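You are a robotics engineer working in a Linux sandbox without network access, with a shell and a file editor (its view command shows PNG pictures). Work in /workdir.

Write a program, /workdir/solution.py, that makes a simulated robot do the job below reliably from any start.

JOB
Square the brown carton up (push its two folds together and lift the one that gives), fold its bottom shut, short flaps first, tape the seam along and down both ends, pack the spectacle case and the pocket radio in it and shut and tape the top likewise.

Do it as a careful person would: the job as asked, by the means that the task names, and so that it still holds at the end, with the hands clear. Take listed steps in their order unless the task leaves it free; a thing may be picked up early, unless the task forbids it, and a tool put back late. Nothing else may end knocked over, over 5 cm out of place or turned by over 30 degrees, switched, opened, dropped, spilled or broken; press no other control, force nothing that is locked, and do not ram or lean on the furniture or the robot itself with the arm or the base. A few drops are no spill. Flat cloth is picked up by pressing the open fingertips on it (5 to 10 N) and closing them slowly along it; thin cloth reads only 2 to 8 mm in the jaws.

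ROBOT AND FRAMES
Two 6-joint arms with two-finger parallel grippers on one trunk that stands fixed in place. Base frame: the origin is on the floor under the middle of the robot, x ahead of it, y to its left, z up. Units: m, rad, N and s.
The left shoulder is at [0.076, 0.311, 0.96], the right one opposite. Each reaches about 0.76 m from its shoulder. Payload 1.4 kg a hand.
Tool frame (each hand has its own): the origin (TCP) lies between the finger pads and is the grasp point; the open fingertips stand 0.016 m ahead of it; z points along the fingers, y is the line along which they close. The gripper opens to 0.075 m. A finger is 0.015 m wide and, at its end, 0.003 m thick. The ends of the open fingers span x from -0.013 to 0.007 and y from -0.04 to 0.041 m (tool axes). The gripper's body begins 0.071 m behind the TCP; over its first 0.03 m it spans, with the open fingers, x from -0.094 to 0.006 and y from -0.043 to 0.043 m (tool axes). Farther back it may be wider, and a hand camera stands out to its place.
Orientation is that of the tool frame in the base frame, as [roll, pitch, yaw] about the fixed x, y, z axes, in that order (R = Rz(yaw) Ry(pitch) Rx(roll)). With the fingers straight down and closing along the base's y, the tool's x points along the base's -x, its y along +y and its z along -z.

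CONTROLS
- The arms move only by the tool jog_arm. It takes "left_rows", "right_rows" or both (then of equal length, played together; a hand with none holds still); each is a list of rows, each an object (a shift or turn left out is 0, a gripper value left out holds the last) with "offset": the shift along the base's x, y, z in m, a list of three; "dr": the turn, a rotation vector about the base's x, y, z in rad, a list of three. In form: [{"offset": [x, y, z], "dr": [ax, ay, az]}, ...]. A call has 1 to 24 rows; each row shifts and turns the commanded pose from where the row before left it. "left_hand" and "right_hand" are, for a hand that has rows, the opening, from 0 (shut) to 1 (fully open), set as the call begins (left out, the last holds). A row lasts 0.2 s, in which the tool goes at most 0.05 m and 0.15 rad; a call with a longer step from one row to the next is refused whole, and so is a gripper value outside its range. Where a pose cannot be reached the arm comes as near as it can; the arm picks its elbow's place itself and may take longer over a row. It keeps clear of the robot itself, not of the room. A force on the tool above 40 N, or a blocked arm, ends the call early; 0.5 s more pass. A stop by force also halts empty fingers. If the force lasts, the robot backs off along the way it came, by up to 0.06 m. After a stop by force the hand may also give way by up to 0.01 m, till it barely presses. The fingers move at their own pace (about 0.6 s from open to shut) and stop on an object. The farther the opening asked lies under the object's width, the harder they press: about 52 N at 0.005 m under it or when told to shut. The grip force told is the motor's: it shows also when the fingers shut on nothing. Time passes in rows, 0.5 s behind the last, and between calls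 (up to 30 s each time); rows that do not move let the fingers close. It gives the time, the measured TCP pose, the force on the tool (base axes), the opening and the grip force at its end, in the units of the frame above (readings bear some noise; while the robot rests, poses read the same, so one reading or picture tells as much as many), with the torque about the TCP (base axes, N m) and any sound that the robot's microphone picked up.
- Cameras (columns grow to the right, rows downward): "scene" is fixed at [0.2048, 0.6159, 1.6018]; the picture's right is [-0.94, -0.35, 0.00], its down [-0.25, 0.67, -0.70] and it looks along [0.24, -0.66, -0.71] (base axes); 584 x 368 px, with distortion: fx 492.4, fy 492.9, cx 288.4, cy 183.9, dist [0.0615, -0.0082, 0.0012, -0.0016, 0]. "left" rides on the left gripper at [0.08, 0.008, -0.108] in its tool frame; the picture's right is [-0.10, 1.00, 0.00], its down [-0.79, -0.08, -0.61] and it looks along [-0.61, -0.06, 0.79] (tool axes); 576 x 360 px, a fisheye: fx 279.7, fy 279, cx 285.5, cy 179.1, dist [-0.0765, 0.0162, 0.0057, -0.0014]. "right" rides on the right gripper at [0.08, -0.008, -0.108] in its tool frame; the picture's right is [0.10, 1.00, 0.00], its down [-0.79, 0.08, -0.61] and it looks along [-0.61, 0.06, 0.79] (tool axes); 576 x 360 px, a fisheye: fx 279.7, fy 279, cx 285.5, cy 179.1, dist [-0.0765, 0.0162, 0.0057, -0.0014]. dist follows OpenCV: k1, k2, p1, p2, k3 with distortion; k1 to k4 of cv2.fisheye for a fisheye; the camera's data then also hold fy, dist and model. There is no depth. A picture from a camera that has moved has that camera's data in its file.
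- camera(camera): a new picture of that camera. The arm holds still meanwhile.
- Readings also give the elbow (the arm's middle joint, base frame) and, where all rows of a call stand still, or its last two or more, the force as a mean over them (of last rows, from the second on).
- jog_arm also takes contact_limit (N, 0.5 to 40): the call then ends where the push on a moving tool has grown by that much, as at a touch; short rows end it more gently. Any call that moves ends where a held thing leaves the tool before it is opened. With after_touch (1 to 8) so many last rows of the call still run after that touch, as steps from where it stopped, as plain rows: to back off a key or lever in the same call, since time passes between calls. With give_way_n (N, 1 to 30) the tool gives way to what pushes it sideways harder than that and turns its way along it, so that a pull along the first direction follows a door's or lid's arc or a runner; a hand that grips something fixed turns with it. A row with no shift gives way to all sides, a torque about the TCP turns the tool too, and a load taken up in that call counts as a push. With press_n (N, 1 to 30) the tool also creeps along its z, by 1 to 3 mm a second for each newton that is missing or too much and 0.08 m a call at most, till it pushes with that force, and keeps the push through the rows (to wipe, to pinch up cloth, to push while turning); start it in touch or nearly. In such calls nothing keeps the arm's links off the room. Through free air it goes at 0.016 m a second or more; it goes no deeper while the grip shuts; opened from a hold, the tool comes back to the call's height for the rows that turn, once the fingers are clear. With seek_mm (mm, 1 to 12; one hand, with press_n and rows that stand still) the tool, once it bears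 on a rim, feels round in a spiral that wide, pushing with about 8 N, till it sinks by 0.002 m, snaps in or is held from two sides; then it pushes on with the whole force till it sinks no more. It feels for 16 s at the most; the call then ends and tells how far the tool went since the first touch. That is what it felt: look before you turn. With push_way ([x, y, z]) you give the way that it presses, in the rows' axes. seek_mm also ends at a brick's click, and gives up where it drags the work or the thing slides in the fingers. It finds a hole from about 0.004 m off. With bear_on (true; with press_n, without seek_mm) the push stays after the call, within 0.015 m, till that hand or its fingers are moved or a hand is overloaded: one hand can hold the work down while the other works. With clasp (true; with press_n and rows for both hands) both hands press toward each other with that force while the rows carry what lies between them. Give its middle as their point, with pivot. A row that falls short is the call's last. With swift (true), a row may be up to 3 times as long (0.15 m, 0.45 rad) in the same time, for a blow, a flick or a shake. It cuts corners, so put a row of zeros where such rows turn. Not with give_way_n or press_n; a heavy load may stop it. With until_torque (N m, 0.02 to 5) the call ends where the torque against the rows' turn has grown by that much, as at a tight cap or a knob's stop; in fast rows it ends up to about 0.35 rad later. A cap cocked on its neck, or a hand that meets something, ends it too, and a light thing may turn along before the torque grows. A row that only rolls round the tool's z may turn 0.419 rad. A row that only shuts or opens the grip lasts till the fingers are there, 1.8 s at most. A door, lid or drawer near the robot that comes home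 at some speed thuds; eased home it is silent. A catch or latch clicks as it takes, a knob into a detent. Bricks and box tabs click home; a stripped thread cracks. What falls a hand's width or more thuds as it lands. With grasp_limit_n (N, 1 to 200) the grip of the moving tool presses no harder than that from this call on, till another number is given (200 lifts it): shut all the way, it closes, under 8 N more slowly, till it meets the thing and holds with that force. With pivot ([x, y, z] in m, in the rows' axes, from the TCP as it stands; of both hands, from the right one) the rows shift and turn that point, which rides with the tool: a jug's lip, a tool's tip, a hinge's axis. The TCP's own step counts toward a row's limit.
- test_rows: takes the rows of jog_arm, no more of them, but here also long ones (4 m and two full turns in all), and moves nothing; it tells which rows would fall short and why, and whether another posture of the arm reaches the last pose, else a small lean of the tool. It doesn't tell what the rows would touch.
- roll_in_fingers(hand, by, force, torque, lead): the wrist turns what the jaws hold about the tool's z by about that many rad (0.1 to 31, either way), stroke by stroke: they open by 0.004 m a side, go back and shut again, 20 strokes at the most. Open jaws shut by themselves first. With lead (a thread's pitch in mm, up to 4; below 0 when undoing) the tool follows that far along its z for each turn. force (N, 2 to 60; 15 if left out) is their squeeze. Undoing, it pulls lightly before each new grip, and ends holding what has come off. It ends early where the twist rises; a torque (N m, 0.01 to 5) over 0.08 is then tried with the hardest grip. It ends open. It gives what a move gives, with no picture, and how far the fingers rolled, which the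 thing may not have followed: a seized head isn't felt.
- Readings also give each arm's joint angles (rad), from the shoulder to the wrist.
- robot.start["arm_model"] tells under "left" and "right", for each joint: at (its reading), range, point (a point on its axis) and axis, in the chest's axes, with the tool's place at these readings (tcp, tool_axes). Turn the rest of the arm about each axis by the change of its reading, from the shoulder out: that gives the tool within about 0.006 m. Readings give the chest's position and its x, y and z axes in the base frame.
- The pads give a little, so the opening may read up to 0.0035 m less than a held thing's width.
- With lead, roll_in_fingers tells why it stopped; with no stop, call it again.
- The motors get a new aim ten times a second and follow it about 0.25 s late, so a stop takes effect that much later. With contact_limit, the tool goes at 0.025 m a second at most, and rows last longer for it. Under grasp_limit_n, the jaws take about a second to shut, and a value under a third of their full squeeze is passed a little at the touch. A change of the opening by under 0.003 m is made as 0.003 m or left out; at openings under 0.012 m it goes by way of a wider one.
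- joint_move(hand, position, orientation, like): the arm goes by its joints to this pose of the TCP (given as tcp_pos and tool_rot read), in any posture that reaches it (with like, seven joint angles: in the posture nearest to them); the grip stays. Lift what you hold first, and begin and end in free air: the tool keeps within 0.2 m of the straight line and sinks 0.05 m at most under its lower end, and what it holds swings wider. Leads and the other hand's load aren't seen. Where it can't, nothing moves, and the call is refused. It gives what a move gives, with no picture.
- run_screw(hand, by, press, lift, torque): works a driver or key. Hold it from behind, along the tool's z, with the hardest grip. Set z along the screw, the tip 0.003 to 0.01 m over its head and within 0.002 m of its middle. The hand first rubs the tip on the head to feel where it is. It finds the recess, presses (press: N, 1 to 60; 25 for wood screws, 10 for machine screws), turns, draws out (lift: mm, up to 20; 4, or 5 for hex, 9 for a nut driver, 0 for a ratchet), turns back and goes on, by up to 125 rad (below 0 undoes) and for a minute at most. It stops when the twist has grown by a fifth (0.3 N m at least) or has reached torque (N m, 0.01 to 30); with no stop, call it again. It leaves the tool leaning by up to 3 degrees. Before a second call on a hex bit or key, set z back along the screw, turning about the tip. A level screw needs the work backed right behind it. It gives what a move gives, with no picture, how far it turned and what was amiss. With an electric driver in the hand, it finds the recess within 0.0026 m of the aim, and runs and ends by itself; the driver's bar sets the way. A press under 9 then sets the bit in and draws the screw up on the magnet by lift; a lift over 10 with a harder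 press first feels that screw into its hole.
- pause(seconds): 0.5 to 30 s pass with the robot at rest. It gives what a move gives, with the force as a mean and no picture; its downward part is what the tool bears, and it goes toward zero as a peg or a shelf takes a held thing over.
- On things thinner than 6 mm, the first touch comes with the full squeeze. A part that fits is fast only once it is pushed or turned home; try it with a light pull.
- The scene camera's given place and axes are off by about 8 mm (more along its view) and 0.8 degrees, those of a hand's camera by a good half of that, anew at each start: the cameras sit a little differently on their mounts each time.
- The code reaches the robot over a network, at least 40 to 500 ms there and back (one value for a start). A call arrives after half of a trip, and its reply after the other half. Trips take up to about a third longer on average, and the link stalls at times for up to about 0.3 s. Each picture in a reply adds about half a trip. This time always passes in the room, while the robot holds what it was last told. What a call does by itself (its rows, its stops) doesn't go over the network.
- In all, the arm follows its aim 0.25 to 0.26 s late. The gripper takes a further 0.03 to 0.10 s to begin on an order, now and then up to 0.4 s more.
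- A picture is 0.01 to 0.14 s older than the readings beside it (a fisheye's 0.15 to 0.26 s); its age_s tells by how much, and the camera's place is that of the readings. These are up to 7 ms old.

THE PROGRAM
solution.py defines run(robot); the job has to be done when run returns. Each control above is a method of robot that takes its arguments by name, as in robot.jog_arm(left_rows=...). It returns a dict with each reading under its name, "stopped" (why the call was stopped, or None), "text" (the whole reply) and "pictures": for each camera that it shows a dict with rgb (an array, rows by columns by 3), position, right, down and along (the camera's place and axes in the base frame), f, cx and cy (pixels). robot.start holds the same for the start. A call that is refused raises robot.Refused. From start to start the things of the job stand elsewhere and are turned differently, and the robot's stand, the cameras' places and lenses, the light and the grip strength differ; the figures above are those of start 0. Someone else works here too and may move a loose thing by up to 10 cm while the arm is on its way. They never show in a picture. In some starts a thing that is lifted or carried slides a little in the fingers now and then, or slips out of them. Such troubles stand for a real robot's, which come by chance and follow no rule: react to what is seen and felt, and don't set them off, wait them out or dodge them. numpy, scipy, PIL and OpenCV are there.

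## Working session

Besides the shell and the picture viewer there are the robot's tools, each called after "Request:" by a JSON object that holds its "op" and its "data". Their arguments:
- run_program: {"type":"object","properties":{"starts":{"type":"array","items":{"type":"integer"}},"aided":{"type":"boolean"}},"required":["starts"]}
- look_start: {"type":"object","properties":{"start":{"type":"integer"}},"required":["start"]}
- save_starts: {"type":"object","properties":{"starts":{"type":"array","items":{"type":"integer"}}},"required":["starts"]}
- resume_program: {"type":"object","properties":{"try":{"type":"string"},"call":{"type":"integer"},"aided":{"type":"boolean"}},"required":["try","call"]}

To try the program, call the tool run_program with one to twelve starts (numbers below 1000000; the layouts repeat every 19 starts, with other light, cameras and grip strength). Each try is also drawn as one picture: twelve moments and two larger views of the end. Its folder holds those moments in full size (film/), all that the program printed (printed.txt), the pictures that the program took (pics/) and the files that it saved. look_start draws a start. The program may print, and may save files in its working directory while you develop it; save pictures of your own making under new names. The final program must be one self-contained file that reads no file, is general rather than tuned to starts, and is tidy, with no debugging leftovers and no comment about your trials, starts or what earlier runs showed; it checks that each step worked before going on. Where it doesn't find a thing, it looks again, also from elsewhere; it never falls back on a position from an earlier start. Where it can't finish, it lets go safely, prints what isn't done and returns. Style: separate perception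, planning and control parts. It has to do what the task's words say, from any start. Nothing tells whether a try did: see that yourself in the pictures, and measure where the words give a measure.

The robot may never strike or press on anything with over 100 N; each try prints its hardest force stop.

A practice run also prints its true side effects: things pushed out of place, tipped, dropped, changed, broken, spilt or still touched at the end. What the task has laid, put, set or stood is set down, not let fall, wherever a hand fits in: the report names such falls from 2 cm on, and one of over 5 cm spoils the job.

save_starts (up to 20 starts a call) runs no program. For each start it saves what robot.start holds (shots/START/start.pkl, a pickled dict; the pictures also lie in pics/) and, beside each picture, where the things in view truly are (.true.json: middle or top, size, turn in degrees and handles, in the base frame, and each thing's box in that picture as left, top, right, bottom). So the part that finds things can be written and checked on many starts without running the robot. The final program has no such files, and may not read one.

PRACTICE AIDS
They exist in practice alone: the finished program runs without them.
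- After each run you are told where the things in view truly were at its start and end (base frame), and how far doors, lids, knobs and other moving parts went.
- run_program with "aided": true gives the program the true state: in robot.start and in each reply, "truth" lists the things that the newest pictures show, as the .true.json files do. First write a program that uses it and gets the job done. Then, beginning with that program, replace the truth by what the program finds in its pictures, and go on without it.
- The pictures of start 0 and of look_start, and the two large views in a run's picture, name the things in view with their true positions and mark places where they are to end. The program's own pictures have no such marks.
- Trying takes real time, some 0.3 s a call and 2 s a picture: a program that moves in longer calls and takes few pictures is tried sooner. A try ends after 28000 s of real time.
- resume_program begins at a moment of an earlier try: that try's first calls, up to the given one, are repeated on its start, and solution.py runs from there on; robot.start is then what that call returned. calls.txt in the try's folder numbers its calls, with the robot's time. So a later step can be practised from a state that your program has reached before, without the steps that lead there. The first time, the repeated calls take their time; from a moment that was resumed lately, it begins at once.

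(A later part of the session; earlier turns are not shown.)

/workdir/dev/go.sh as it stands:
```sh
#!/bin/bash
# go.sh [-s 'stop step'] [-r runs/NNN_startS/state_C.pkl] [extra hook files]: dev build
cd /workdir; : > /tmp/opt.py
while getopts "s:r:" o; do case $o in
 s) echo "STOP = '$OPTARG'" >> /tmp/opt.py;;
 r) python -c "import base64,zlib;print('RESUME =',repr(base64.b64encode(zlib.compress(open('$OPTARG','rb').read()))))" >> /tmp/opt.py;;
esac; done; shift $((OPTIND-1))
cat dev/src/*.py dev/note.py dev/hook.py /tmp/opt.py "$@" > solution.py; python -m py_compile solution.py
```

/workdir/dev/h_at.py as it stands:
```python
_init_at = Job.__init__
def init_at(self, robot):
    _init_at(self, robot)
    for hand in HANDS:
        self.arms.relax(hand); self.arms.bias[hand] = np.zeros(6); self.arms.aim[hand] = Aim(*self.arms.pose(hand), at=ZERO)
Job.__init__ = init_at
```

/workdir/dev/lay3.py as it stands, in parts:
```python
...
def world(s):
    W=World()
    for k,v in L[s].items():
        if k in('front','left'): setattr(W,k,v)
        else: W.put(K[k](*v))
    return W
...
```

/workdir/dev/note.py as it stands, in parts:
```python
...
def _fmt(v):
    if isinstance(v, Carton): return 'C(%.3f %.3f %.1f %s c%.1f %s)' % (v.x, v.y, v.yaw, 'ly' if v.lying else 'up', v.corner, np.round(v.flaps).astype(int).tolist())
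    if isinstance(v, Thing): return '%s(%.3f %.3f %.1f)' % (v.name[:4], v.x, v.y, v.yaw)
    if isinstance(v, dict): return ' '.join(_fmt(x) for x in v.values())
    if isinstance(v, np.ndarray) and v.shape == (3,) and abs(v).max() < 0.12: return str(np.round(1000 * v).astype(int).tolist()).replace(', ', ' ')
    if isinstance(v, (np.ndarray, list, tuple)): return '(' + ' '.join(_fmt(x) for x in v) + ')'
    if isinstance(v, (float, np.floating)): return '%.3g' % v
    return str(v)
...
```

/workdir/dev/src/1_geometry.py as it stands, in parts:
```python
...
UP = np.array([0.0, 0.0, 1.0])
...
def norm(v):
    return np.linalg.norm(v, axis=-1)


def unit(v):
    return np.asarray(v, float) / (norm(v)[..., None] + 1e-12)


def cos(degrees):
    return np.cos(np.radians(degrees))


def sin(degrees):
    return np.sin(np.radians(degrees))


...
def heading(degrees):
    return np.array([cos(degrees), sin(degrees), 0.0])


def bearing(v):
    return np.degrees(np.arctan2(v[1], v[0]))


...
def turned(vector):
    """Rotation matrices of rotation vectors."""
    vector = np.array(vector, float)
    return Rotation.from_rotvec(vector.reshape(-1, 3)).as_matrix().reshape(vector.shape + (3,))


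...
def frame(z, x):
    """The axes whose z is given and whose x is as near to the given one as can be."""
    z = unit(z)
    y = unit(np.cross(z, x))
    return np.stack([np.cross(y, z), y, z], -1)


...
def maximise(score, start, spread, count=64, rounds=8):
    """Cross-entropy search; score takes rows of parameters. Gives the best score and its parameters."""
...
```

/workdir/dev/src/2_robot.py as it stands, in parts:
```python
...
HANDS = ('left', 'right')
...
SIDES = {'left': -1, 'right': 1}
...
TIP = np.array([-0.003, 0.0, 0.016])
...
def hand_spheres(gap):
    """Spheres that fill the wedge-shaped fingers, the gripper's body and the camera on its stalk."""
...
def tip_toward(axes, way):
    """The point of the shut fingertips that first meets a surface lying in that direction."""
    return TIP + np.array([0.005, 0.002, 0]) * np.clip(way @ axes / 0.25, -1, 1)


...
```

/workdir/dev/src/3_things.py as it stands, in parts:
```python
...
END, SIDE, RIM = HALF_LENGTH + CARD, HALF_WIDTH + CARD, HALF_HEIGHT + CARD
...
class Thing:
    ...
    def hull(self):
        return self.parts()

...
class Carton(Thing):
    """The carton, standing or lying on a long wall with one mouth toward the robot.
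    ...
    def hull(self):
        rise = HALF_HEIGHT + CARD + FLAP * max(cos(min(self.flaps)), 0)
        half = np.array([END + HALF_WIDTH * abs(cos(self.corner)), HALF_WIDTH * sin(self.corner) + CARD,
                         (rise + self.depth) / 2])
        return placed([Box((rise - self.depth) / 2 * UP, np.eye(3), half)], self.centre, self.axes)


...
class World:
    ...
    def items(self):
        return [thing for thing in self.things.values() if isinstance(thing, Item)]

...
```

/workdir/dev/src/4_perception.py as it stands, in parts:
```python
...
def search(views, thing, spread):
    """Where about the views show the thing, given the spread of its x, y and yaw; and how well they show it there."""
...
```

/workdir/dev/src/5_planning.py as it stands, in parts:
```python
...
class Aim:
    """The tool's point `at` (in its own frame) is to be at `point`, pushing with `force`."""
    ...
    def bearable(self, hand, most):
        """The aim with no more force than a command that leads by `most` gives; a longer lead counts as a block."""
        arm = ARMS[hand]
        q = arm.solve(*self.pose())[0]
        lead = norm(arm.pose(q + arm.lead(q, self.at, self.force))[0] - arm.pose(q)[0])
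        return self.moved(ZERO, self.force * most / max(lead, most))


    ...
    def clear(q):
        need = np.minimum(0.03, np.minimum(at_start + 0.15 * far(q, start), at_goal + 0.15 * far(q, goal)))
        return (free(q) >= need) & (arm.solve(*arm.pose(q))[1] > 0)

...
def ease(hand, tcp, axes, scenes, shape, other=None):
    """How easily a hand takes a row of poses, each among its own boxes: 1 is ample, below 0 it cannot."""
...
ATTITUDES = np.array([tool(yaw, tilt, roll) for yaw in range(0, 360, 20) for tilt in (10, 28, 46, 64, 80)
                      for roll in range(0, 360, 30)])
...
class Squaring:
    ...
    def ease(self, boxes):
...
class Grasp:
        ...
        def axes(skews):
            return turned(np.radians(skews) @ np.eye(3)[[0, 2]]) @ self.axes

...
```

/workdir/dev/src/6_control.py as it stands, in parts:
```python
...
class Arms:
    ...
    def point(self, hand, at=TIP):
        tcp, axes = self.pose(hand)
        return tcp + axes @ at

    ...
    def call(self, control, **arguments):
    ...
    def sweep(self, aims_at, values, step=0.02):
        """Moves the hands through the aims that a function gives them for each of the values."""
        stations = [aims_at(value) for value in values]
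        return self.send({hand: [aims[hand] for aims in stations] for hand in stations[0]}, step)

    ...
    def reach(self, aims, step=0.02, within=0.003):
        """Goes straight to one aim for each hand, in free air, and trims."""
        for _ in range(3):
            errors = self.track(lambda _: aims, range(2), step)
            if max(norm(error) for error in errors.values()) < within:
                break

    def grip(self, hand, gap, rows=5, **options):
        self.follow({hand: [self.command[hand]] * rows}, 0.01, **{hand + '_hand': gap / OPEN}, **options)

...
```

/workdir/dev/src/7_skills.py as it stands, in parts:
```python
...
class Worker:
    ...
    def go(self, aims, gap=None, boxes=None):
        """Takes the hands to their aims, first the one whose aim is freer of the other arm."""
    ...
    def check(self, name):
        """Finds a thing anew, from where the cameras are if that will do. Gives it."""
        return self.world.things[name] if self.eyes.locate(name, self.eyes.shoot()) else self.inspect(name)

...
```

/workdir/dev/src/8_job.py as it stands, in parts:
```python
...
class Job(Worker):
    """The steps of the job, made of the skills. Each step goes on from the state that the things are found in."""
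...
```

View /tmp/m.png

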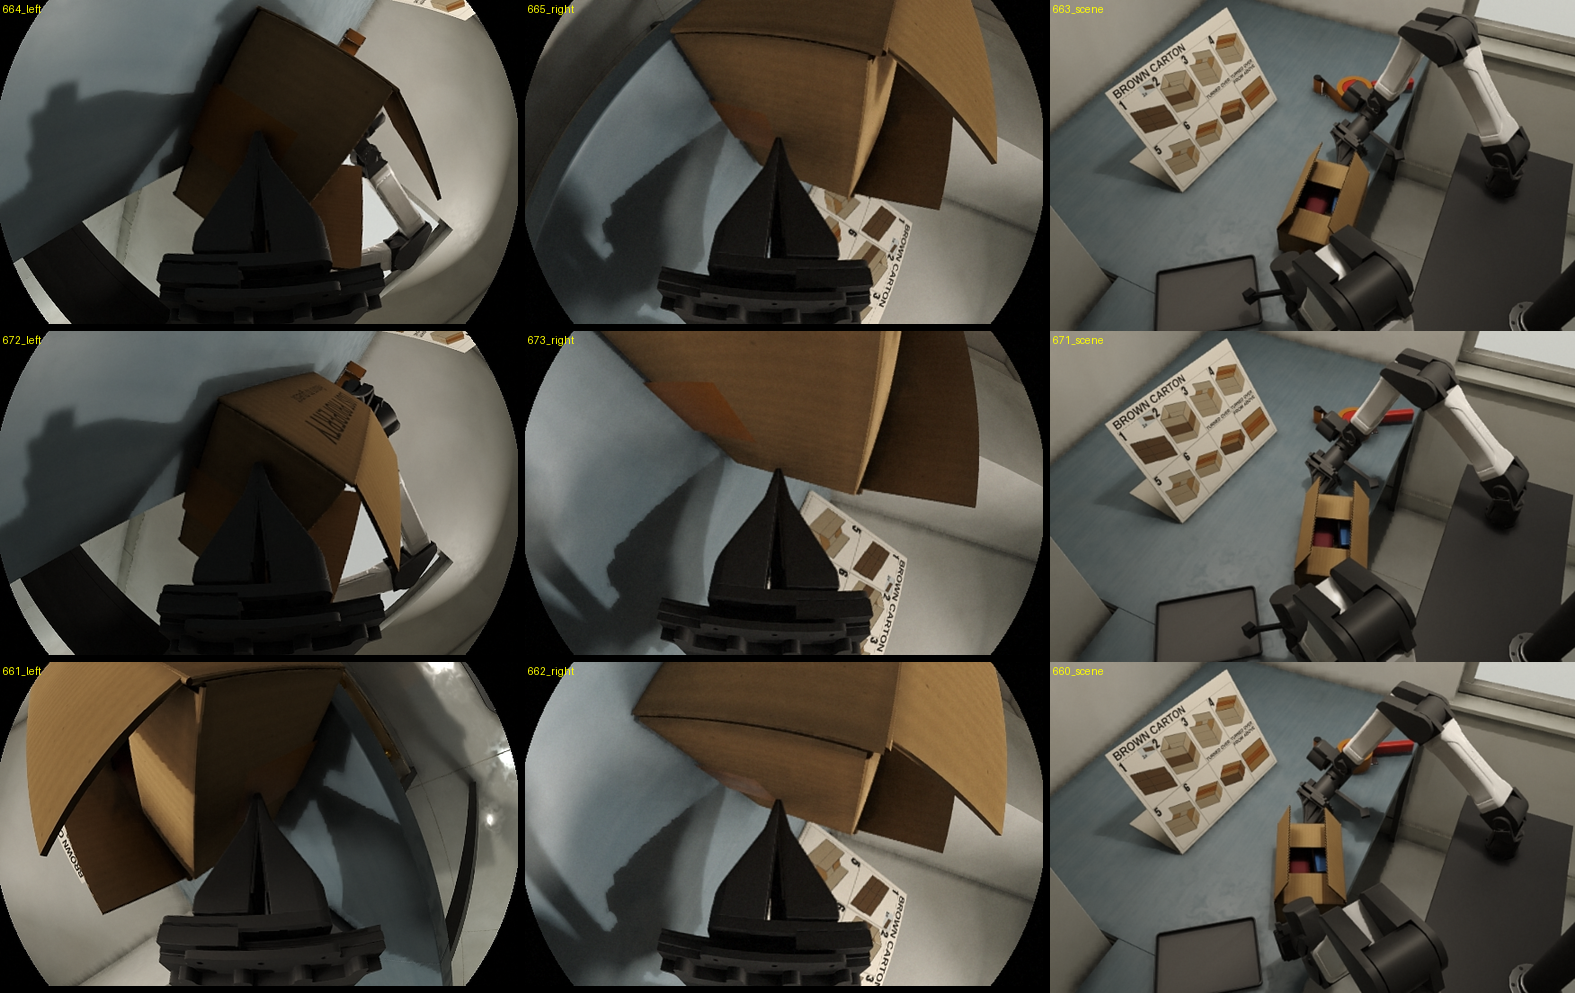

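```bash
cd /workdir; cat > /tmp/a.py <<'E'
import re,glob,numpy as np
for d in sorted(glob.glob('runs/08[2-8]*')+glob.glob('runs/07[5-9]*')+glob.glob('runs/08[01]*')):
    try: T=open(d+'/detail.txt').read().split('\n')
    except: continue
    fr=[l for l in T if l.startswith('survey')]
    front=fr[-1].split()[-2] if fr else '?'
    step='';last=None;k=0
    while k<len(T):
        l=T[k]
        if l.startswith('STEP'): step=l[5:]
        if 'look ok' in l and ' C(' in l: last=l
        if l.startswith('clasp') and not T[k-1].startswith('clasp'):
            j=k
            while T[j].startswith('clasp'): j+=1
            hs=[float(x.split()[2]) for x in T[k:j]]
            nxt=[x for x in T[j:] if 'look ok' in x and ' C(' in x]
            pl=[x for x in T[:k] if x.startswith('place')]
            if step.startswith(('folding the top','taping the top','putting the tray','packing')):
                m=re.search(r'C\((\S+) (\S+) (\S+).*ERR (\S+) (\S+)',last)
                x,y,w=map(float,m.groups()[:3]); 
                try: x-=float(m.group(4))/1000
                except: pass
                a=np.radians(w)
                cr=x+0.113*np.cos(a)+0.078*np.sin(a); cl=x-0.113*np.cos(a)+0.078*np.sin(a)
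                n=re.search(r'C\((\S+ \S+ \S+)',nxt[0]).group(1) if nxt else ''
                print(d[5:],step[:14],'front',front,'x%.3f y%.3f w%.0f corners %.3f %.3f'%(x,y,w,cl,cr),'->',re.search(r'\((.*)\)',pl[-1]).group(1),'got',n,'dh%.0f'%(1000*(hs[-1]-hs[1])),'FAIL' if 'TROUBLE' in T[j] else '')
            k=j; continue
        k+=1
E
python /tmp/a.py | grep -v "^07"
```

```text
Traceback (most recent call last):
  File "/tmp/a.py", line 26, in <module>
    print(d[5:],step[:14],'front',front,'x%.3f y%.3f w%.0f corners %.3f %.3f'%(x,y,w,cl,cr),'->',re.search(r'\((.*)\)',pl[-1]).group(1),'got',n,'dh%.0f'%(1000*(hs[-1]-hs[1])),'FAIL' if 'TROUBLE' in T[j] else '')
                                                                                                                       ~~^^^^
IndexError: list index out of range
```

```bash
cd /workdir; sed -i "s/re.search(r'\\\\((.\*)\\\\)',pl\[-1\]).group(1)/(re.search(r'\\\\((.*)\\\\)',pl[-1]).group(1) if pl else '')/" /tmp/a.py; python /tmp/a.py | grep -v "^07" | grep -v packing; grep -n "def folding_place" -B3 -A75 dev/src/5_planning.py
```

```text
080_start16 taping the top front ? x0.466 y-0.078 w-40 corners 0.329 0.501 -> 0.502 -0.084 -38.5 got 0.500 -0.092 -40.1 dh0 
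081_start9 folding the to front ? x0.410 y-0.130 w-52 corners 0.279 0.418 -> 0.42 -0.13 -80.1 got 0.417 -0.127 -81.7 dh-1 
081_start9 folding the to front ? x0.404 y-0.122 w-82 corners 0.312 0.341 -> 0.471 -0.112 -46.8 got 0.475 -0.107 -44.6 dh0 
082_start19 folding the to front 0.294 x0.431 y-0.122 w-55 corners 0.302 0.433 -> 0.42 -0.13 -80.1 got 0.426 -0.127 -77.9 dh2 
082_start19 folding the to front 0.294 x0.433 y-0.123 w-78 corners 0.333 0.381 -> 0.502 -0.084 -38.5 got 0.488 -0.095 -44.2 dh-1 
082_start23 folding the to front 0.346 x0.435 y-0.131 w-60 corners 0.311 0.425 -> 0.425 -0.131 -80 got 0.423 -0.127 -84.9 dh1 
082_start23 folding the to front 0.346 x0.423 y-0.122 w-86 corners 0.336 0.354 -> 0.499 -0.114 -38.7 got 0.462 -0.151 -58.7 dh-4 
082_start23 folding the to front 0.346 x0.463 y-0.152 w-59 corners 0.338 0.455 -> 0.499 -0.114 -38.7 got 0.485 -0.129 -43.0 dh0 
082_start24 folding the to front 0.35 x0.446 y-0.117 w-54 corners 0.316 0.449 -> 0.429 -0.128 -80 got 0.418 -0.121 -81.9 dh2 
082_start24 folding the to front 0.35 x0.419 y-0.125 w-82 corners 0.327 0.356 -> 0.502 -0.084 -38.5 got 0.419 -0.134 -73.6 dh-21 FAIL
082_start24 folding the to front 0.35 x0.416 y-0.135 w-74 corners 0.310 0.372 -> 0.502 -0.084 -38.5 got 0.502 -0.082 -37.4 dh-1 
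082_start25 folding the to front 0.302 x0.403 y-0.127 w-54 corners 0.273 0.407 -> 0.42 -0.13 -80.1 got 0.416 -0.128 -82.3 dh1 
082_start25 folding the to front 0.302 x0.411 y-0.120 w-81 corners 0.316 0.351 -> 0.503 -0.0856 -38.4 got 0.487 -0.100 -44.3 dh-2 
085_start27 folding the to front 0.298 x0.424 y-0.111 w-53 corners 0.294 0.429 -> 0.42 -0.13 -80.1 got 0.415 -0.127 -83.0 dh1 
085_start27 folding the to front 0.298 x0.420 y-0.135 w-85 corners 0.333 0.352 -> 0.502 -0.084 -38.5 got 0.505 -0.083 -38.2 dh3 
085_start30 folding the to front 0.354 x0.448 y-0.111 w-54 corners 0.318 0.453 -> 0.432 -0.125 -80 got 0.428 -0.117 -83.6 dh1 
085_start30 folding the to front 0.354 x0.414 y-0.114 w-87 corners 0.329 0.343 -> 0.502 -0.084 -38.5 got 0.480 -0.111 -37.5 dh-1 
085_start30 folding the to front 0.354 x0.475 y-0.113 w-38 corners 0.338 0.516 -> 0.502 -0.084 -38.5 got 0.500 -0.084 -37.9 dh0 
085_start31 folding the to front 0.302 x0.409 y-0.133 w-54 corners 0.279 0.413 -> 0.42 -0.13 -80.1 got 0.426 -0.126 -79.1 dh2 
085_start31 folding the to front 0.302 x0.418 y-0.128 w-82 corners 0.325 0.357 -> 0.502 -0.084 -38.5 got 0.486 -0.094 -42.0 dh-2 
085_start31 putting the tr front 0.302 x0.488 y-0.095 w-40 corners 0.351 0.525 -> 0.501 -0.137 -64.3 got 0.504 -0.137 -67.5 dh1 
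085_start32 folding the to front 0.25 x0.420 y-0.118 w-54 corners 0.290 0.424 -> 0.42 -0.13 -80.1 got 0.417 -0.122 -80.9 dh2 
085_start32 folding the to front 0.25 x0.412 y-0.118 w-81 corners 0.318 0.352 -> 0.502 -0.0786 -38.8 got 0.494 -0.085 -40.6 dh-4 
085_start32 putting the tr front 0.25 x0.495 y-0.085 w-40 corners 0.358 0.532 -> 0.501 -0.106 -66.8 got 0.502 -0.101 -70.2 dh2 
087_start33 folding the to front 0.306 x0.419 y-0.113 w-54 corners 0.289 0.423 -> 0.42 -0.13 -80.1 got 0.426 -0.128 -81.1 dh1 
087_start33 folding the to front 0.306 x0.418 y-0.130 w-82 corners 0.325 0.356 -> 0.502 -0.084 -38.5 got 0.495 -0.089 -40.3 dh-2 
087_start34 folding the to front 0.35 x0.426 y-0.136 w-39 corners 0.289 0.465 -> 0.429 -0.128 -80 got 0.424 -0.124 -81.5 dh-1 
087_start34 folding the to front 0.35 x0.411 y-0.122 w-84 corners 0.321 0.345 -> 0.502 -0.0786 -38.8 got 0.385 -0.142 -81.6 dh-26 FAIL
087_start34 folding the to front 0.35 x0.380 y-0.141 w-81 corners 0.285 0.320 -> 0.502 -0.0786 -38.8 got 0.361 -0.155 -81.3 dh-29 FAIL
087_start34 folding the to front 0.35 x0.358 y-0.154 w-81 corners 0.263 0.300 -> 0.502 -0.0786 -38.8 got  dh-28 FAIL
087_start36 folding the to front 0.298 x0.424 y-0.118 w-54 corners 0.294 0.428 -> 0.42 -0.13 -80.1 got 0.416 -0.126 -83.9 dh2 
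087_start36 folding the to front 0.298 x0.423 y-0.134 w-84 corners 0.333 0.358 -> 0.502 -0.084 -38.5 got 0.399 -0.146 -71.2 dh-19 FAIL
087_start36 folding the to front 0.298 x0.400 y-0.146 w-71 corners 0.290 0.363 -> 0.502 -0.084 -38.5 got 0.467 -0.120 -65.2 dh-9 
087_start36 folding the to front 0.298 x0.467 y-0.120 w-66 corners 0.349 0.443 -> 0.502 -0.084 -38.5 got 0.491 -0.095 -40.0 dh-3 
087_start37 folding the to front 0.294 x0.426 y-0.123 w-53 corners 0.296 0.431 -> 0.42 -0.13 -80.1 got 0.422 -0.129 -83.4 dh0 
087_start37 folding the to front 0.294 x0.421 y-0.131 w-84 corners 0.332 0.355 -> 0.502 -0.084 -38.5 got 0.420 -0.143 -74.2 dh-24 FAIL
087_start37 folding the to front 0.294 x0.426 y-0.145 w-74 corners 0.320 0.381 -> 0.502 -0.084 -38.5 got 0.482 -0.106 -45.1 dh1 
087_start37 folding the to front 0.294 x0.488 y-0.106 w-45 corners 0.353 0.512 -> 0.502 -0.084 -38.5 got 0.498 -0.097 -41.8 dh-1 
087_start45 folding the to front 0.294 x0.434 y-0.121 w-53 corners 0.304 0.440 -> 0.42 -0.13 -80.1 got 0.423 -0.128 -85.0 dh1 
087_start45 folding the to front 0.294 x0.426 y-0.114 w-91 corners 0.350 0.346 -> 0.502 -0.0786 -38.8 got 0.479 -0.096 -47.1 dh-2 
087_start45 folding the to front 0.294 x0.485 y-0.100 w-45 corners 0.350 0.509 -> 0.502 -0.0786 -38.8 got 0.492 -0.093 -44.1 dh0 
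087_start48 folding the to front 0.254 x0.397 y-0.144 w-54 corners 0.268 0.399 -> 0.42 -0.13 -80.1 got 0.420 -0.130 -80.9 dh1 
087_start48 folding the to front 0.254 x0.415 y-0.128 w-80 corners 0.318 0.358 -> 0.503 -0.0775 -38.5 got 0.500 -0.074 -37.3 dh-2 
088_start34 folding the to front ? x0.426 y-0.137 w-39 corners 0.289 0.465 -> 0.429 -0.128 -80 got 0.425 -0.123 -82.2 dh-1 
088_start34 folding the to front ? x0.414 y-0.119 w-80 corners 0.318 0.357 -> 0.502 -0.0786 -38.8 got 0.494 -0.085 -40.4 dh-2 
539-    return best[1:]
540-
541-
542:def folding_place(carton, world):
543-    """Where, and how turned, both hands reach the standing carton's short flaps with ease."""
544-    def rate(there):
545-        away = np.hypot(3 * (there.x - 0.42), 2 * (there.y + 0.13)) + 0.015 * abs(there.yaw + 80)
546-        return min(footing(there, world), 1) - away
547-
548-    return best_place(carton, rate, [0.44, -0.16, -80], [0.03, 0.05, 4])
549-
550-
551-def taping_place(carton, world, content=0.0):
552-    """Where, and how turned, the standing carton is best taped."""
553-    boxes = world.surroundings(Gun.name)
554-
555-    def rate(there):
556-        shut = there.folded(dict.fromkeys(range(4), 90))
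557-        placing = min(footing(shut, world), (there.x - world.front - 0.07) / 0.02)
558-        away = 1.5 * np.hypot(there.x - 0.44, there.y + 0.11) + 0.01 * abs(there.yaw + 39)
559-        return min(Seam(shut).ease(boxes), placing, 1) - away
560-
561-    return best_place(carton, rate, [0.47, -0.13, -40], [0.025, 0.04, 5], content)
562-
563-
564-def tipping_place(carton, world):
565-    """Where the standing carton is best tipped away from the robot."""
566-    def rate(there):
567-        lying = Carton(*(there.place + 0.04 * there.across)[:2], there.yaw, shut=True)
568-        edge = there.x - carton.depth * there.across[0] - END * abs(there.along[0]) - world.front
569-        placing = min(footing(there, world), footing(lying, world), edge / 0.02 + 2.5, 1)
570-        return placing - 2 * np.hypot(there.x - 0.43, there.y + 0.12) - 0.015 * abs(there.yaw + 78)
571-
572-    return best_place(carton, rate, [0.45, -0.15, -78], [0.03, 0.04, 6])
573-
574-
575-def clear_place(carton, world):
576-    """The nearest place at which the carton leaves the reserved places free."""
577-    def rate(there):
578-        return min(footing(there, world), 1) - 3 * there.apart(carton) - 0.005 * abs(there.yaw + 70)
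579-
580-    return best_place(carton, rate, [carton.x, carton.y - 0.03, -60], [0.02, 0.05, 10], 0.3)
581-
582-
583-def carrying_for(guns, world):
584-    """The first grasp that takes the tape gun with ease at each of these places, else the easiest."""
585-    boxes = world.surroundings(Gun.name)
586-    return max(CARRYINGS, key=lambda grasp: round(min(grasp.skewed('right', gun, boxes)[1] for gun in guns), 2))
587-
588-
589-def parking_place(gun, carrying, work, world):
590-    """Where the tape gun can be laid down from the carrying grasp and taken in the taping grasp, clear of the work."""
591-    boxes, body = world.surroundings(Gun.name), Gun.own_spheres()[:, :3]
592-
593-    def rate(there):
594-        aims = [grasp.on(there, up) for grasp in (carrying, TAPING) for up in (0, 0.09)]
595-        way = np.array([body @ on.axes.T + on.centre for on in (gun.toward(there, share) for share in (0.3, 0.6, 1))])
596-        clear = min((norm((way[-1] - work.place)[:, :2]).min() - 0.17) / 0.05, box_distance(way, boxes).min() / 0.04,
597-                    (there.x - world.front - 0.02) / 0.04)
598-        eases = ease('right', *poses_of(aims), [boxes] * len(aims), hand_spheres(0.055))
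599-        return min(eases.min(), clear, 1) - norm(there.place - gun.place) - 0.002 * abs(there.yaw - gun.yaw)
600-
601-    return best_place(gun, rate, [gun.x - 0.03, -0.58, 55], [0.03, 0.05, 15])
602-
603-
604-def resting_place(home, carrying, world):
605-    """The place nearest to its own at which the tape gun can be laid down from a grasp."""
606-    boxes = world.surroundings(Gun.name)
607-
608-    def rate(there):
609-        aims = [carrying.on(there, up) for up in (0, 0.08)]
610-        away = np.hypot(norm(there.place - home.place + 0.075 * (there.along - home.along)), 0.0015 * (there.yaw - home.yaw))
611-        return min(ease('right', *poses_of(aims), [boxes] * 2, hand_spheres(0.055)).min(), 0.45) - 6 * away
612-
613-    return best_place(home, rate, [home.x, home.y, home.yaw], [0.015, 0.015, 8])
614-
615-
616-class Packing:
617-    """How the left hand stands an item in the carton: toward its right end, clear of the left flap's sweep.
```

```bash
cd /workdir; cat > /tmp/h1.py <<'E'
MOST = 1
def tru():
    j = JOB[0]; TRUTH.clear()
    for c in ('scene', 'left', 'right'): j.arms.call('camera', camera=c)
    W = {n.split()[2]: np.array(t['centre']) for n, t in TRUTH.items() if n.endswith('wall')}
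    u = unit(W['right'] - W['left']); f = np.cross(UP, u)
    return (W['left'] + W['right']) / 2, bearing(u), np.array([(j.arms.point(h) - W[h]) @ np.stack([u, f, UP], 1) for h in HANDS])
AL = np.array([[0.81, 0.37, -0.45], [0.56, -0.29, 0.78], [0.16, -0.89, -0.44]]); AR = np.array([[-0.9, 0.44, 0.03], [0.22, 0.38, 0.9], [0.38, 0.81, -0.44]])
def ft(self):
    arms = self.arms; c = self.check(Carton.name)
    base = {'left': frame(AL[2], AL[0]), 'right': frame(AR[2], AR[0])}
    self.go({h: Aim(c.centre + s * (END + 0.035) * c.along, base[h]) for h, s in SIDES.items()}, 0.0)
    def test(tag, up, force, axes, way, gap=0.0):
        mid, yaw, _ = tru(); along = heading(yaw); across = heading(yaw + 90); mid = mid + [0.005, -0.005, 0]
        def aims(d, off=0.0):
            return {h: Aim(mid + up * UP + s * (END + off) * along + d * across, axes[h], -s * force * along * (off == 0), tip_toward(axes[h], -s * along)).bearable(h, 0.095) for h, s in SIDES.items()}
        arms.reach(aims(0, 0.025), within=0.01)
        for h in HANDS: arms.grip(h, gap, grasp_limit_n=200)
        arms.reach(aims(0, 0.01), within=0.004); arms.sweep(aims, [0] * 4)
        m0, y0, t0 = tru()
        arms.sweep(aims, np.linspace(0, way * 0.015, 4)[1:]); arms.sweep(aims, np.linspace(way * 0.015, way * 0.03, 4)[1:])
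        m1, y1, t1 = tru()
        print(tag, 'moved %.0f turned %.0f' % (1000 * way * (m1 - m0) @ across, y1 - y0), 'at', _fmt(t0[0]), _fmt(t0[1]), 'slid', _fmt((t1 - t0)[0] * [1, way, 1]), _fmt((t1 - t0)[1] * [1, way, 1]))
        arms.sweep(lambda off: aims(way * 0.03, off), [1e-4, 0.015, 0.025])
    test('same', 0, 7, base, 1)
    test('high', 0.02, 7, base, 1)
    test('same back', 0, 7, base, -1)
    test('12N', 0, 12, base, 1)
    test('3N back', 0, 3.5, base, -1)
    test('gap', 0, 7, base, 1, 0.015)
    test('high back', 0.02, 7, base, -1)
Job.fold_top = ft
E
dev/go.sh -r /tmp/state_at.pkl -s 'taping the top' dev/h_at.py /tmp/h1.py; grep -n "def frame" -A8 dev/src/1_geometry.py
```

```text
83:def frame(z, x):
84-    """The axes whose z is given and whose x is as near to the given one as can be."""
85-    z = unit(z)
86-    y = unit(np.cross(z, x))
87-    return np.stack([np.cross(y, z), y, z], -1)
88-
89-
90-def tool(yaw, tilt, roll=0):
91-    """Tool axes: fingers down, then rolled about themselves and swung out by tilt toward the heading yaw."""
```

Request:
{"op": "resume_program", "data": {"try": "087_start34", "call": 586, "aided": true}}

```text
start 34: the program ran to its end; ended at 1122 s after 129 calls; force stops 0; side effects: found tray was pushed out of place; picture: runs/090_start34/film.png
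truly, at the start (base frame, m): brown carton middle [0.526, -0.253, 0.737], turned -84.0 degrees; spectacle case middle [0.528, 0.08, 0.757], turned -45.0 degrees; brown carton inside top [0.487, -0.257, 0.813], turned -84.0 degrees; pocket radio middle [0.584, 0.021, 0.77], turned 41.0 degrees; brown carton front bottom flap middle [0.443, -0.261, 0.737], turned to 0.0 degrees (shut 90.0, open 0.0); brown carton left bottom flap middle [0.443, -0.226, 0.743], turned to 0.0 degrees (shut 90.0, open 0.0); brown carton back bottom flap middle [0.458, -0.41, 0.746], turned to 0.0 degrees (shut 90.0, open 0.0); brown carton left wall middle [0.522, -0.218, 0.743], turned to 2.0 degrees (shut 90.0, open 0.0); brown carton back wall middle [0.541, -0.402, 0.746], turned to 178.0 degrees (shut 90.0, open 0.0); brown carton left top flap middle [0.602, -0.21, 0.743], turned to 0.0 degrees (shut 90.0, open 0.0); brown carton front top flap middle [0.609, -0.244, 0.737], turned to 0.0 degrees (shut 90.0, open 0.0); brown carton back top flap middle [0.624, -0.394, 0.746], turned to 0.0 degrees (shut 90.0, open 0.0)
truly, at the end (base frame, m): brown carton middle [0.498, -0.112, 0.783], turned -90.0 degrees; spectacle case middle [0.448, -0.143, 0.76], turned -178.0 degrees; brown carton left wall middle [0.42, -0.001, 0.782], turned to 90.4 degrees (shut 90.0, open 0.0); brown carton right wall middle [0.422, -0.224, 0.782], turned to 90.4 degrees (shut 90.0, open 0.0); brown carton left top flap middle [0.42, -0.039, 0.82], turned to 96.0 degrees (shut 90.0, open 0.0); brown carton right top flap middle [0.422, -0.186, 0.828], turned to 84.6 degrees (shut 90.0, open 0.0); brown carton left bottom flap middle [0.42, -0.039, 0.741], turned to 89.7 degrees (shut 90.0, open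 0.0); brown carton right bottom flap middle [0.422, -0.186, 0.741], turned to 89.7 degrees (shut 90.0, open 0.0); brown carton back wall middle [0.344, -0.112, 0.782], turned to 89.6 degrees (shut 90.0, open 0.0); brown carton back top flap middle [0.364, -0.112, 0.861], turned to 31.5 degrees (shut 90.0, open 0.0); brown carton back bottom flap middle [0.382, -0.112, 0.737], turned to 89.9 degrees (shut 90.0, open 0.0); brown carton front bottom flap middle [0.46, -0.113, 0.737], turned to 89.9 degrees (shut 90.0, open 0.0); brown carton front top flap middle [0.481, -0.113, 0.862], turned to 26.3 degrees (shut 90.0, open 0.0); lost property tray middle [0.562, 0.167, 0.742], turned -54.0 degrees; red tape gun middle [0.479, -0.582, 0.764], turned 31.0 degrees; carton leaflet middle [0.844, -0.263, 0.868], turned -98.0 degrees
truly, parts that move: brown carton front bottom flap turns from 90 (shut) to 0 (open) degrees: 0 at the start, 0 to 90 on the way, 89.9 at the end; brown carton left bottom flap turns from 90 (shut) to 0 (open) degrees: 0 at the start, 0 to 89.7 on the way, 89.7 at the end; brown carton back bottom flap turns from 90 (shut) to 0 (open) degrees: 0 at the start, 0 to 90 on the way, 89.9 at the end; brown carton left wall turns from 90 (shut) to 0 (open) degrees: 2 at the start, 2 to 90.4 on the way, 90.4 at the end; brown carton back wall turns from 90 (shut) to 0 (open) degrees: 178 at the start, 89.6 to 178 on the way, 89.6 at the end; brown carton left top flap turns from 90 (shut) to 0 (open) degrees: 0 at the start, 0 to 96.1 on the way, 96 at the end; brown carton front top flap turns from 90 (shut) to 0 (open) degrees: 0 at the start, 0 to 26.3 on the way, 26.3 at the end; brown carton back top flap turns from 90 (shut) to 0 (open) degrees: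 0 at the start, 0 to 31.5 on the way, 31.5 at the end
#588 folding the  same moved 0 turned -0 at [2 7 -1] [10 7 0] slid [0 31 -3] [0 33 2]
high moved 0 turned 0 at [2 11 20] [11 9 22] slid [0 30 0] [0 29 1]
same back moved 0 turned 0 at [2 6 1] [11 6 1] slid [0 31 -8] [0 27 -1]
12N moved -0 turned 0 at [4 9 1] [9 8 3] slid [-1 30 -4] [0 30 -1]
3N back moved -0 turned 0 at [1 7 0] [11 8 1] slid [1 29 -6] [1 27 -2]
gap moved 6 turned -2 at [0 7 -2] [13 9 -1] slid [0 16 -4] [-1 28 -1]
high back moved -1 turned -0 at [2 9 21] [9 8 22] slid [-1 29 -7] [1 28 -2]
#715 taping the t end #715 t=1122 cpu=1
```

```bash
cd /workdir; python - <<'E'
s=open('/tmp/h1.py').read()
i=s.index("    test('same', 0")
s=s[:i]+'''    def pick(h, want):
        c = self.world.carton; n = -SIDES[h] * c.along; pts = np.array([c.centre - n * (END + o) + d * c.across for o, d in ((0.03, 0), (0.005, -0.03), (0.005, 0.03))])
        def rate(axes):
            e = ease(h, pts - (axes @ TIP)[:, None], np.repeat(axes[:, None], 3, 1), [c.hull()] * 3, hand_spheres(0)).min(-1)
            return np.minimum(e, 0.4) * 3 - norm((n @ axes)[:, :2] - want)
        best = []
        for seed in ATTITUDES[np.argsort(-rate(ATTITUDES))[:4]]:
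            sc, p = maximise(lambda p: rate(turned(p) @ seed), np.zeros(3), [0.2] * 3); best.append((sc, turned(p) @ seed))
        sc, a = max(best, key=lambda b: b[0]); print('  ', h, 'score %.2f' % sc, (n @ a).round(2), 'z', a[:, 2].round(2), end=' '); return a
    way = 1
    for want in ((0.4, 0), (-0.3, 0), (0.4, 0.35), (0, 0.4), (0.7, 0)):
        axes = {h: pick(h, np.array(want)) for h in HANDS}; print()
        c = self.check(Carton.name)
        self.go({h: Aim(c.centre + s * (END + 0.035) * c.along, axes[h]) for h, s in SIDES.items()}, 0.0)
        test(str(want), 0.005, 7, axes, way); way = -way
Job.fold_top = ft
'''
open('/tmp/h1.py','w').write(s)
E
dev/go.sh -r /tmp/state_at.pkl -s 'taping the top' dev/h_at.py /tmp/h1.py; grep -n "def maximise" -A16 dev/src/1_geometry.py
```

```text
126:def maximise(score, start, spread, count=64, rounds=8):
127-    """Cross-entropy search; score takes rows of parameters. Gives the best score and its parameters."""
128-    rng = np.random.default_rng(0)
129-    mean, spread = np.array(start, float), np.array(spread, float)
130-    best = (-np.inf, mean)
131-    for _ in range(rounds):
132-        trials = mean + spread * rng.normal(size=(count, len(mean)))
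133-        trials[0] = best[1]
134-        scores = score(trials)
135-        elite = np.argsort(-scores)[:count // 8]
136-        best = (scores[elite[0]], trials[elite[0]])
137-        mean, spread = trials[elite].mean(0), 0.7 * trials[elite].std(0) + 0.3 * spread
138-    return best
139-
140-
```

Request:
{"op": "resume_program", "data": {"try": "087_start34", "call": 586, "aided": true}}

```text
start 34: the program ran to its end; ended at 1175 s after 131 calls; force stops 0; side effects: found tray was pushed out of place; picture: runs/091_start34/film.png
truly, at the start (base frame, m): brown carton middle [0.526, -0.253, 0.737], turned -84.0 degrees; spectacle case middle [0.528, 0.08, 0.757], turned -45.0 degrees; brown carton inside top [0.487, -0.257, 0.813], turned -84.0 degrees; pocket radio middle [0.584, 0.021, 0.77], turned 41.0 degrees; brown carton front bottom flap middle [0.443, -0.261, 0.737], turned to 0.0 degrees (shut 90.0, open 0.0); brown carton left bottom flap middle [0.443, -0.226, 0.743], turned to 0.0 degrees (shut 90.0, open 0.0); brown carton back bottom flap middle [0.458, -0.41, 0.746], turned to 0.0 degrees (shut 90.0, open 0.0); brown carton left wall middle [0.522, -0.218, 0.743], turned to 2.0 degrees (shut 90.0, open 0.0); brown carton back wall middle [0.541, -0.402, 0.746], turned to 178.0 degrees (shut 90.0, open 0.0); brown carton left top flap middle [0.602, -0.21, 0.743], turned to 0.0 degrees (shut 90.0, open 0.0); brown carton front top flap middle [0.609, -0.244, 0.737], turned to 0.0 degrees (shut 90.0, open 0.0); brown carton back top flap middle [0.624, -0.394, 0.746], turned to 0.0 degrees (shut 90.0, open 0.0)
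truly, at the end (base frame, m): brown carton middle [0.517, -0.115, 0.783], turned -79.0 degrees; spectacle case middle [0.473, -0.155, 0.76], turned -167.0 degrees; pocket radio middle [0.422, -0.172, 0.773], turned -71.0 degrees; brown carton left wall middle [0.419, -0.02, 0.782], turned to 90.4 degrees (shut 90.0, open 0.0); brown carton right wall middle [0.463, -0.239, 0.782], turned to 90.4 degrees (shut 90.0, open 0.0); brown carton left top flap middle [0.427, -0.057, 0.82], turned to 95.9 degrees (shut 90.0, open 0.0); brown carton right top flap middle [0.456, -0.202, 0.828], turned to 84.6 degrees (shut 90.0, open 0.0); brown carton right bottom flap middle [0.456, -0.202, 0.741], turned to 89.7 degrees (shut 90.0, open 0.0); brown carton front bottom flap middle [0.479, -0.122, 0.737], turned to 89.9 degrees (shut 90.0, open 0.0); brown carton front top flap middle [0.5, -0.118, 0.862], turned to 26.3 degrees (shut 90.0, open 0.0); brown carton back bottom flap middle [0.403, -0.136, 0.737], turned to 89.9 degrees (shut 90.0, open 0.0); brown carton back wall middle [0.366, -0.144, 0.782], turned to 89.6 degrees (shut 90.0, open 0.0); brown carton back top flap middle [0.385, -0.14, 0.861], turned to 31.5 degrees (shut 90.0, open 0.0); lost property tray middle [0.562, 0.167, 0.742], turned -54.0 degrees; red tape gun middle [0.48, -0.583, 0.764], turned 31.0 degrees; carton leaflet middle [0.844, -0.263, 0.868], turned -98.0 degrees
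truly, parts that move: brown carton front bottom flap turns from 90 (shut) to 0 (open) degrees: 0 at the start, 0 to 90 on the way, 89.9 at the end; brown carton left bottom flap turns from 90 (shut) to 0 (open) degrees: 0 at the start, 0 to 89.7 on the way, 89.7 at the end; brown carton back bottom flap turns from 90 (shut) to 0 (open) degrees: 0 at the start, 0 to 90 on the way, 89.9 at the end; brown carton left wall turns from 90 (shut) to 0 (open) degrees: 2 at the start, 2 to 90.4 on the way, 90.4 at the end; brown carton back wall turns from 90 (shut) to 0 (open) degrees: 178 at the start, 89.6 to 178 on the way, 89.6 at the end; brown carton left top flap turns from 90 (shut) to 0 (open) degrees: 0 at the start, 0 to 96.1 on the way, 95.9 at the end; brown carton front top flap turns from 90 (shut) to 0 (open) degrees: 0 at the start, 0 to 26.3 on the way, 26.3 at the end; brown carton back top flap turns from 90 (shut) to 0 (open) degrees: 0 at the start, 0 to 31.5 on the way, 31.5 at the end
#588 folding the     left score 1.05 [ 0.5  -0.11  0.86] z [ 0.43 -0.82 -0.38]    right score 1.08 [0.42 0.12 0.9 ] z [ 0.28  0.93 -0.22] 
(0.4, 0) moved 24 turned 3 at [-2 10 1] [9 6 4] slid [0 7 -3] [0 0 1]
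   left score 1.18 [-0.31 -0.02  0.95] z [-0.15 -0.97 -0.18]    right score 1.00 [-0.41  0.16  0.9 ] z [-0.09  0.89 -0.44] 
(-0.3, 0) moved 14 turned 6 at [1 -1 5] [5 5 3] slid [0 1 0] [1 23 -2]
   left score 0.98 [0.19 0.3  0.94] z [-0.14 -0.98 -0.17]    right score 1.20 [0.4  0.35 0.85] z [ 0.04  0.87 -0.5 ] 
(0.4, 0.35) moved 16 turned -5 at [-1 -1 10] [9 10 4] slid [0 0 0] [-2 22 0]
   left score 1.20 [0.   0.4  0.92] z [ 0.04 -0.94 -0.33]    right score 1.13 [0.   0.47 0.88] z [ 0.05  0.93 -0.35] 
(0, 0.4) moved -0 turned 0 at [3 6 5] [4 4 6] slid [-1 31 -7] [0 29 -2]
   left score 1.12 [ 0.7  -0.08  0.71] z [ 0.7  -0.58 -0.41]    right score 1.20 [0.7  0.   0.71] z [ 0.31  0.79 -0.53] 
(0.7, 0) moved -0 turned 0 at [-3 8 4] [11 5 4] slid [0 29 -4] [0 33 3]
#717 taping the t end #717 t=1174 cpu=5
```

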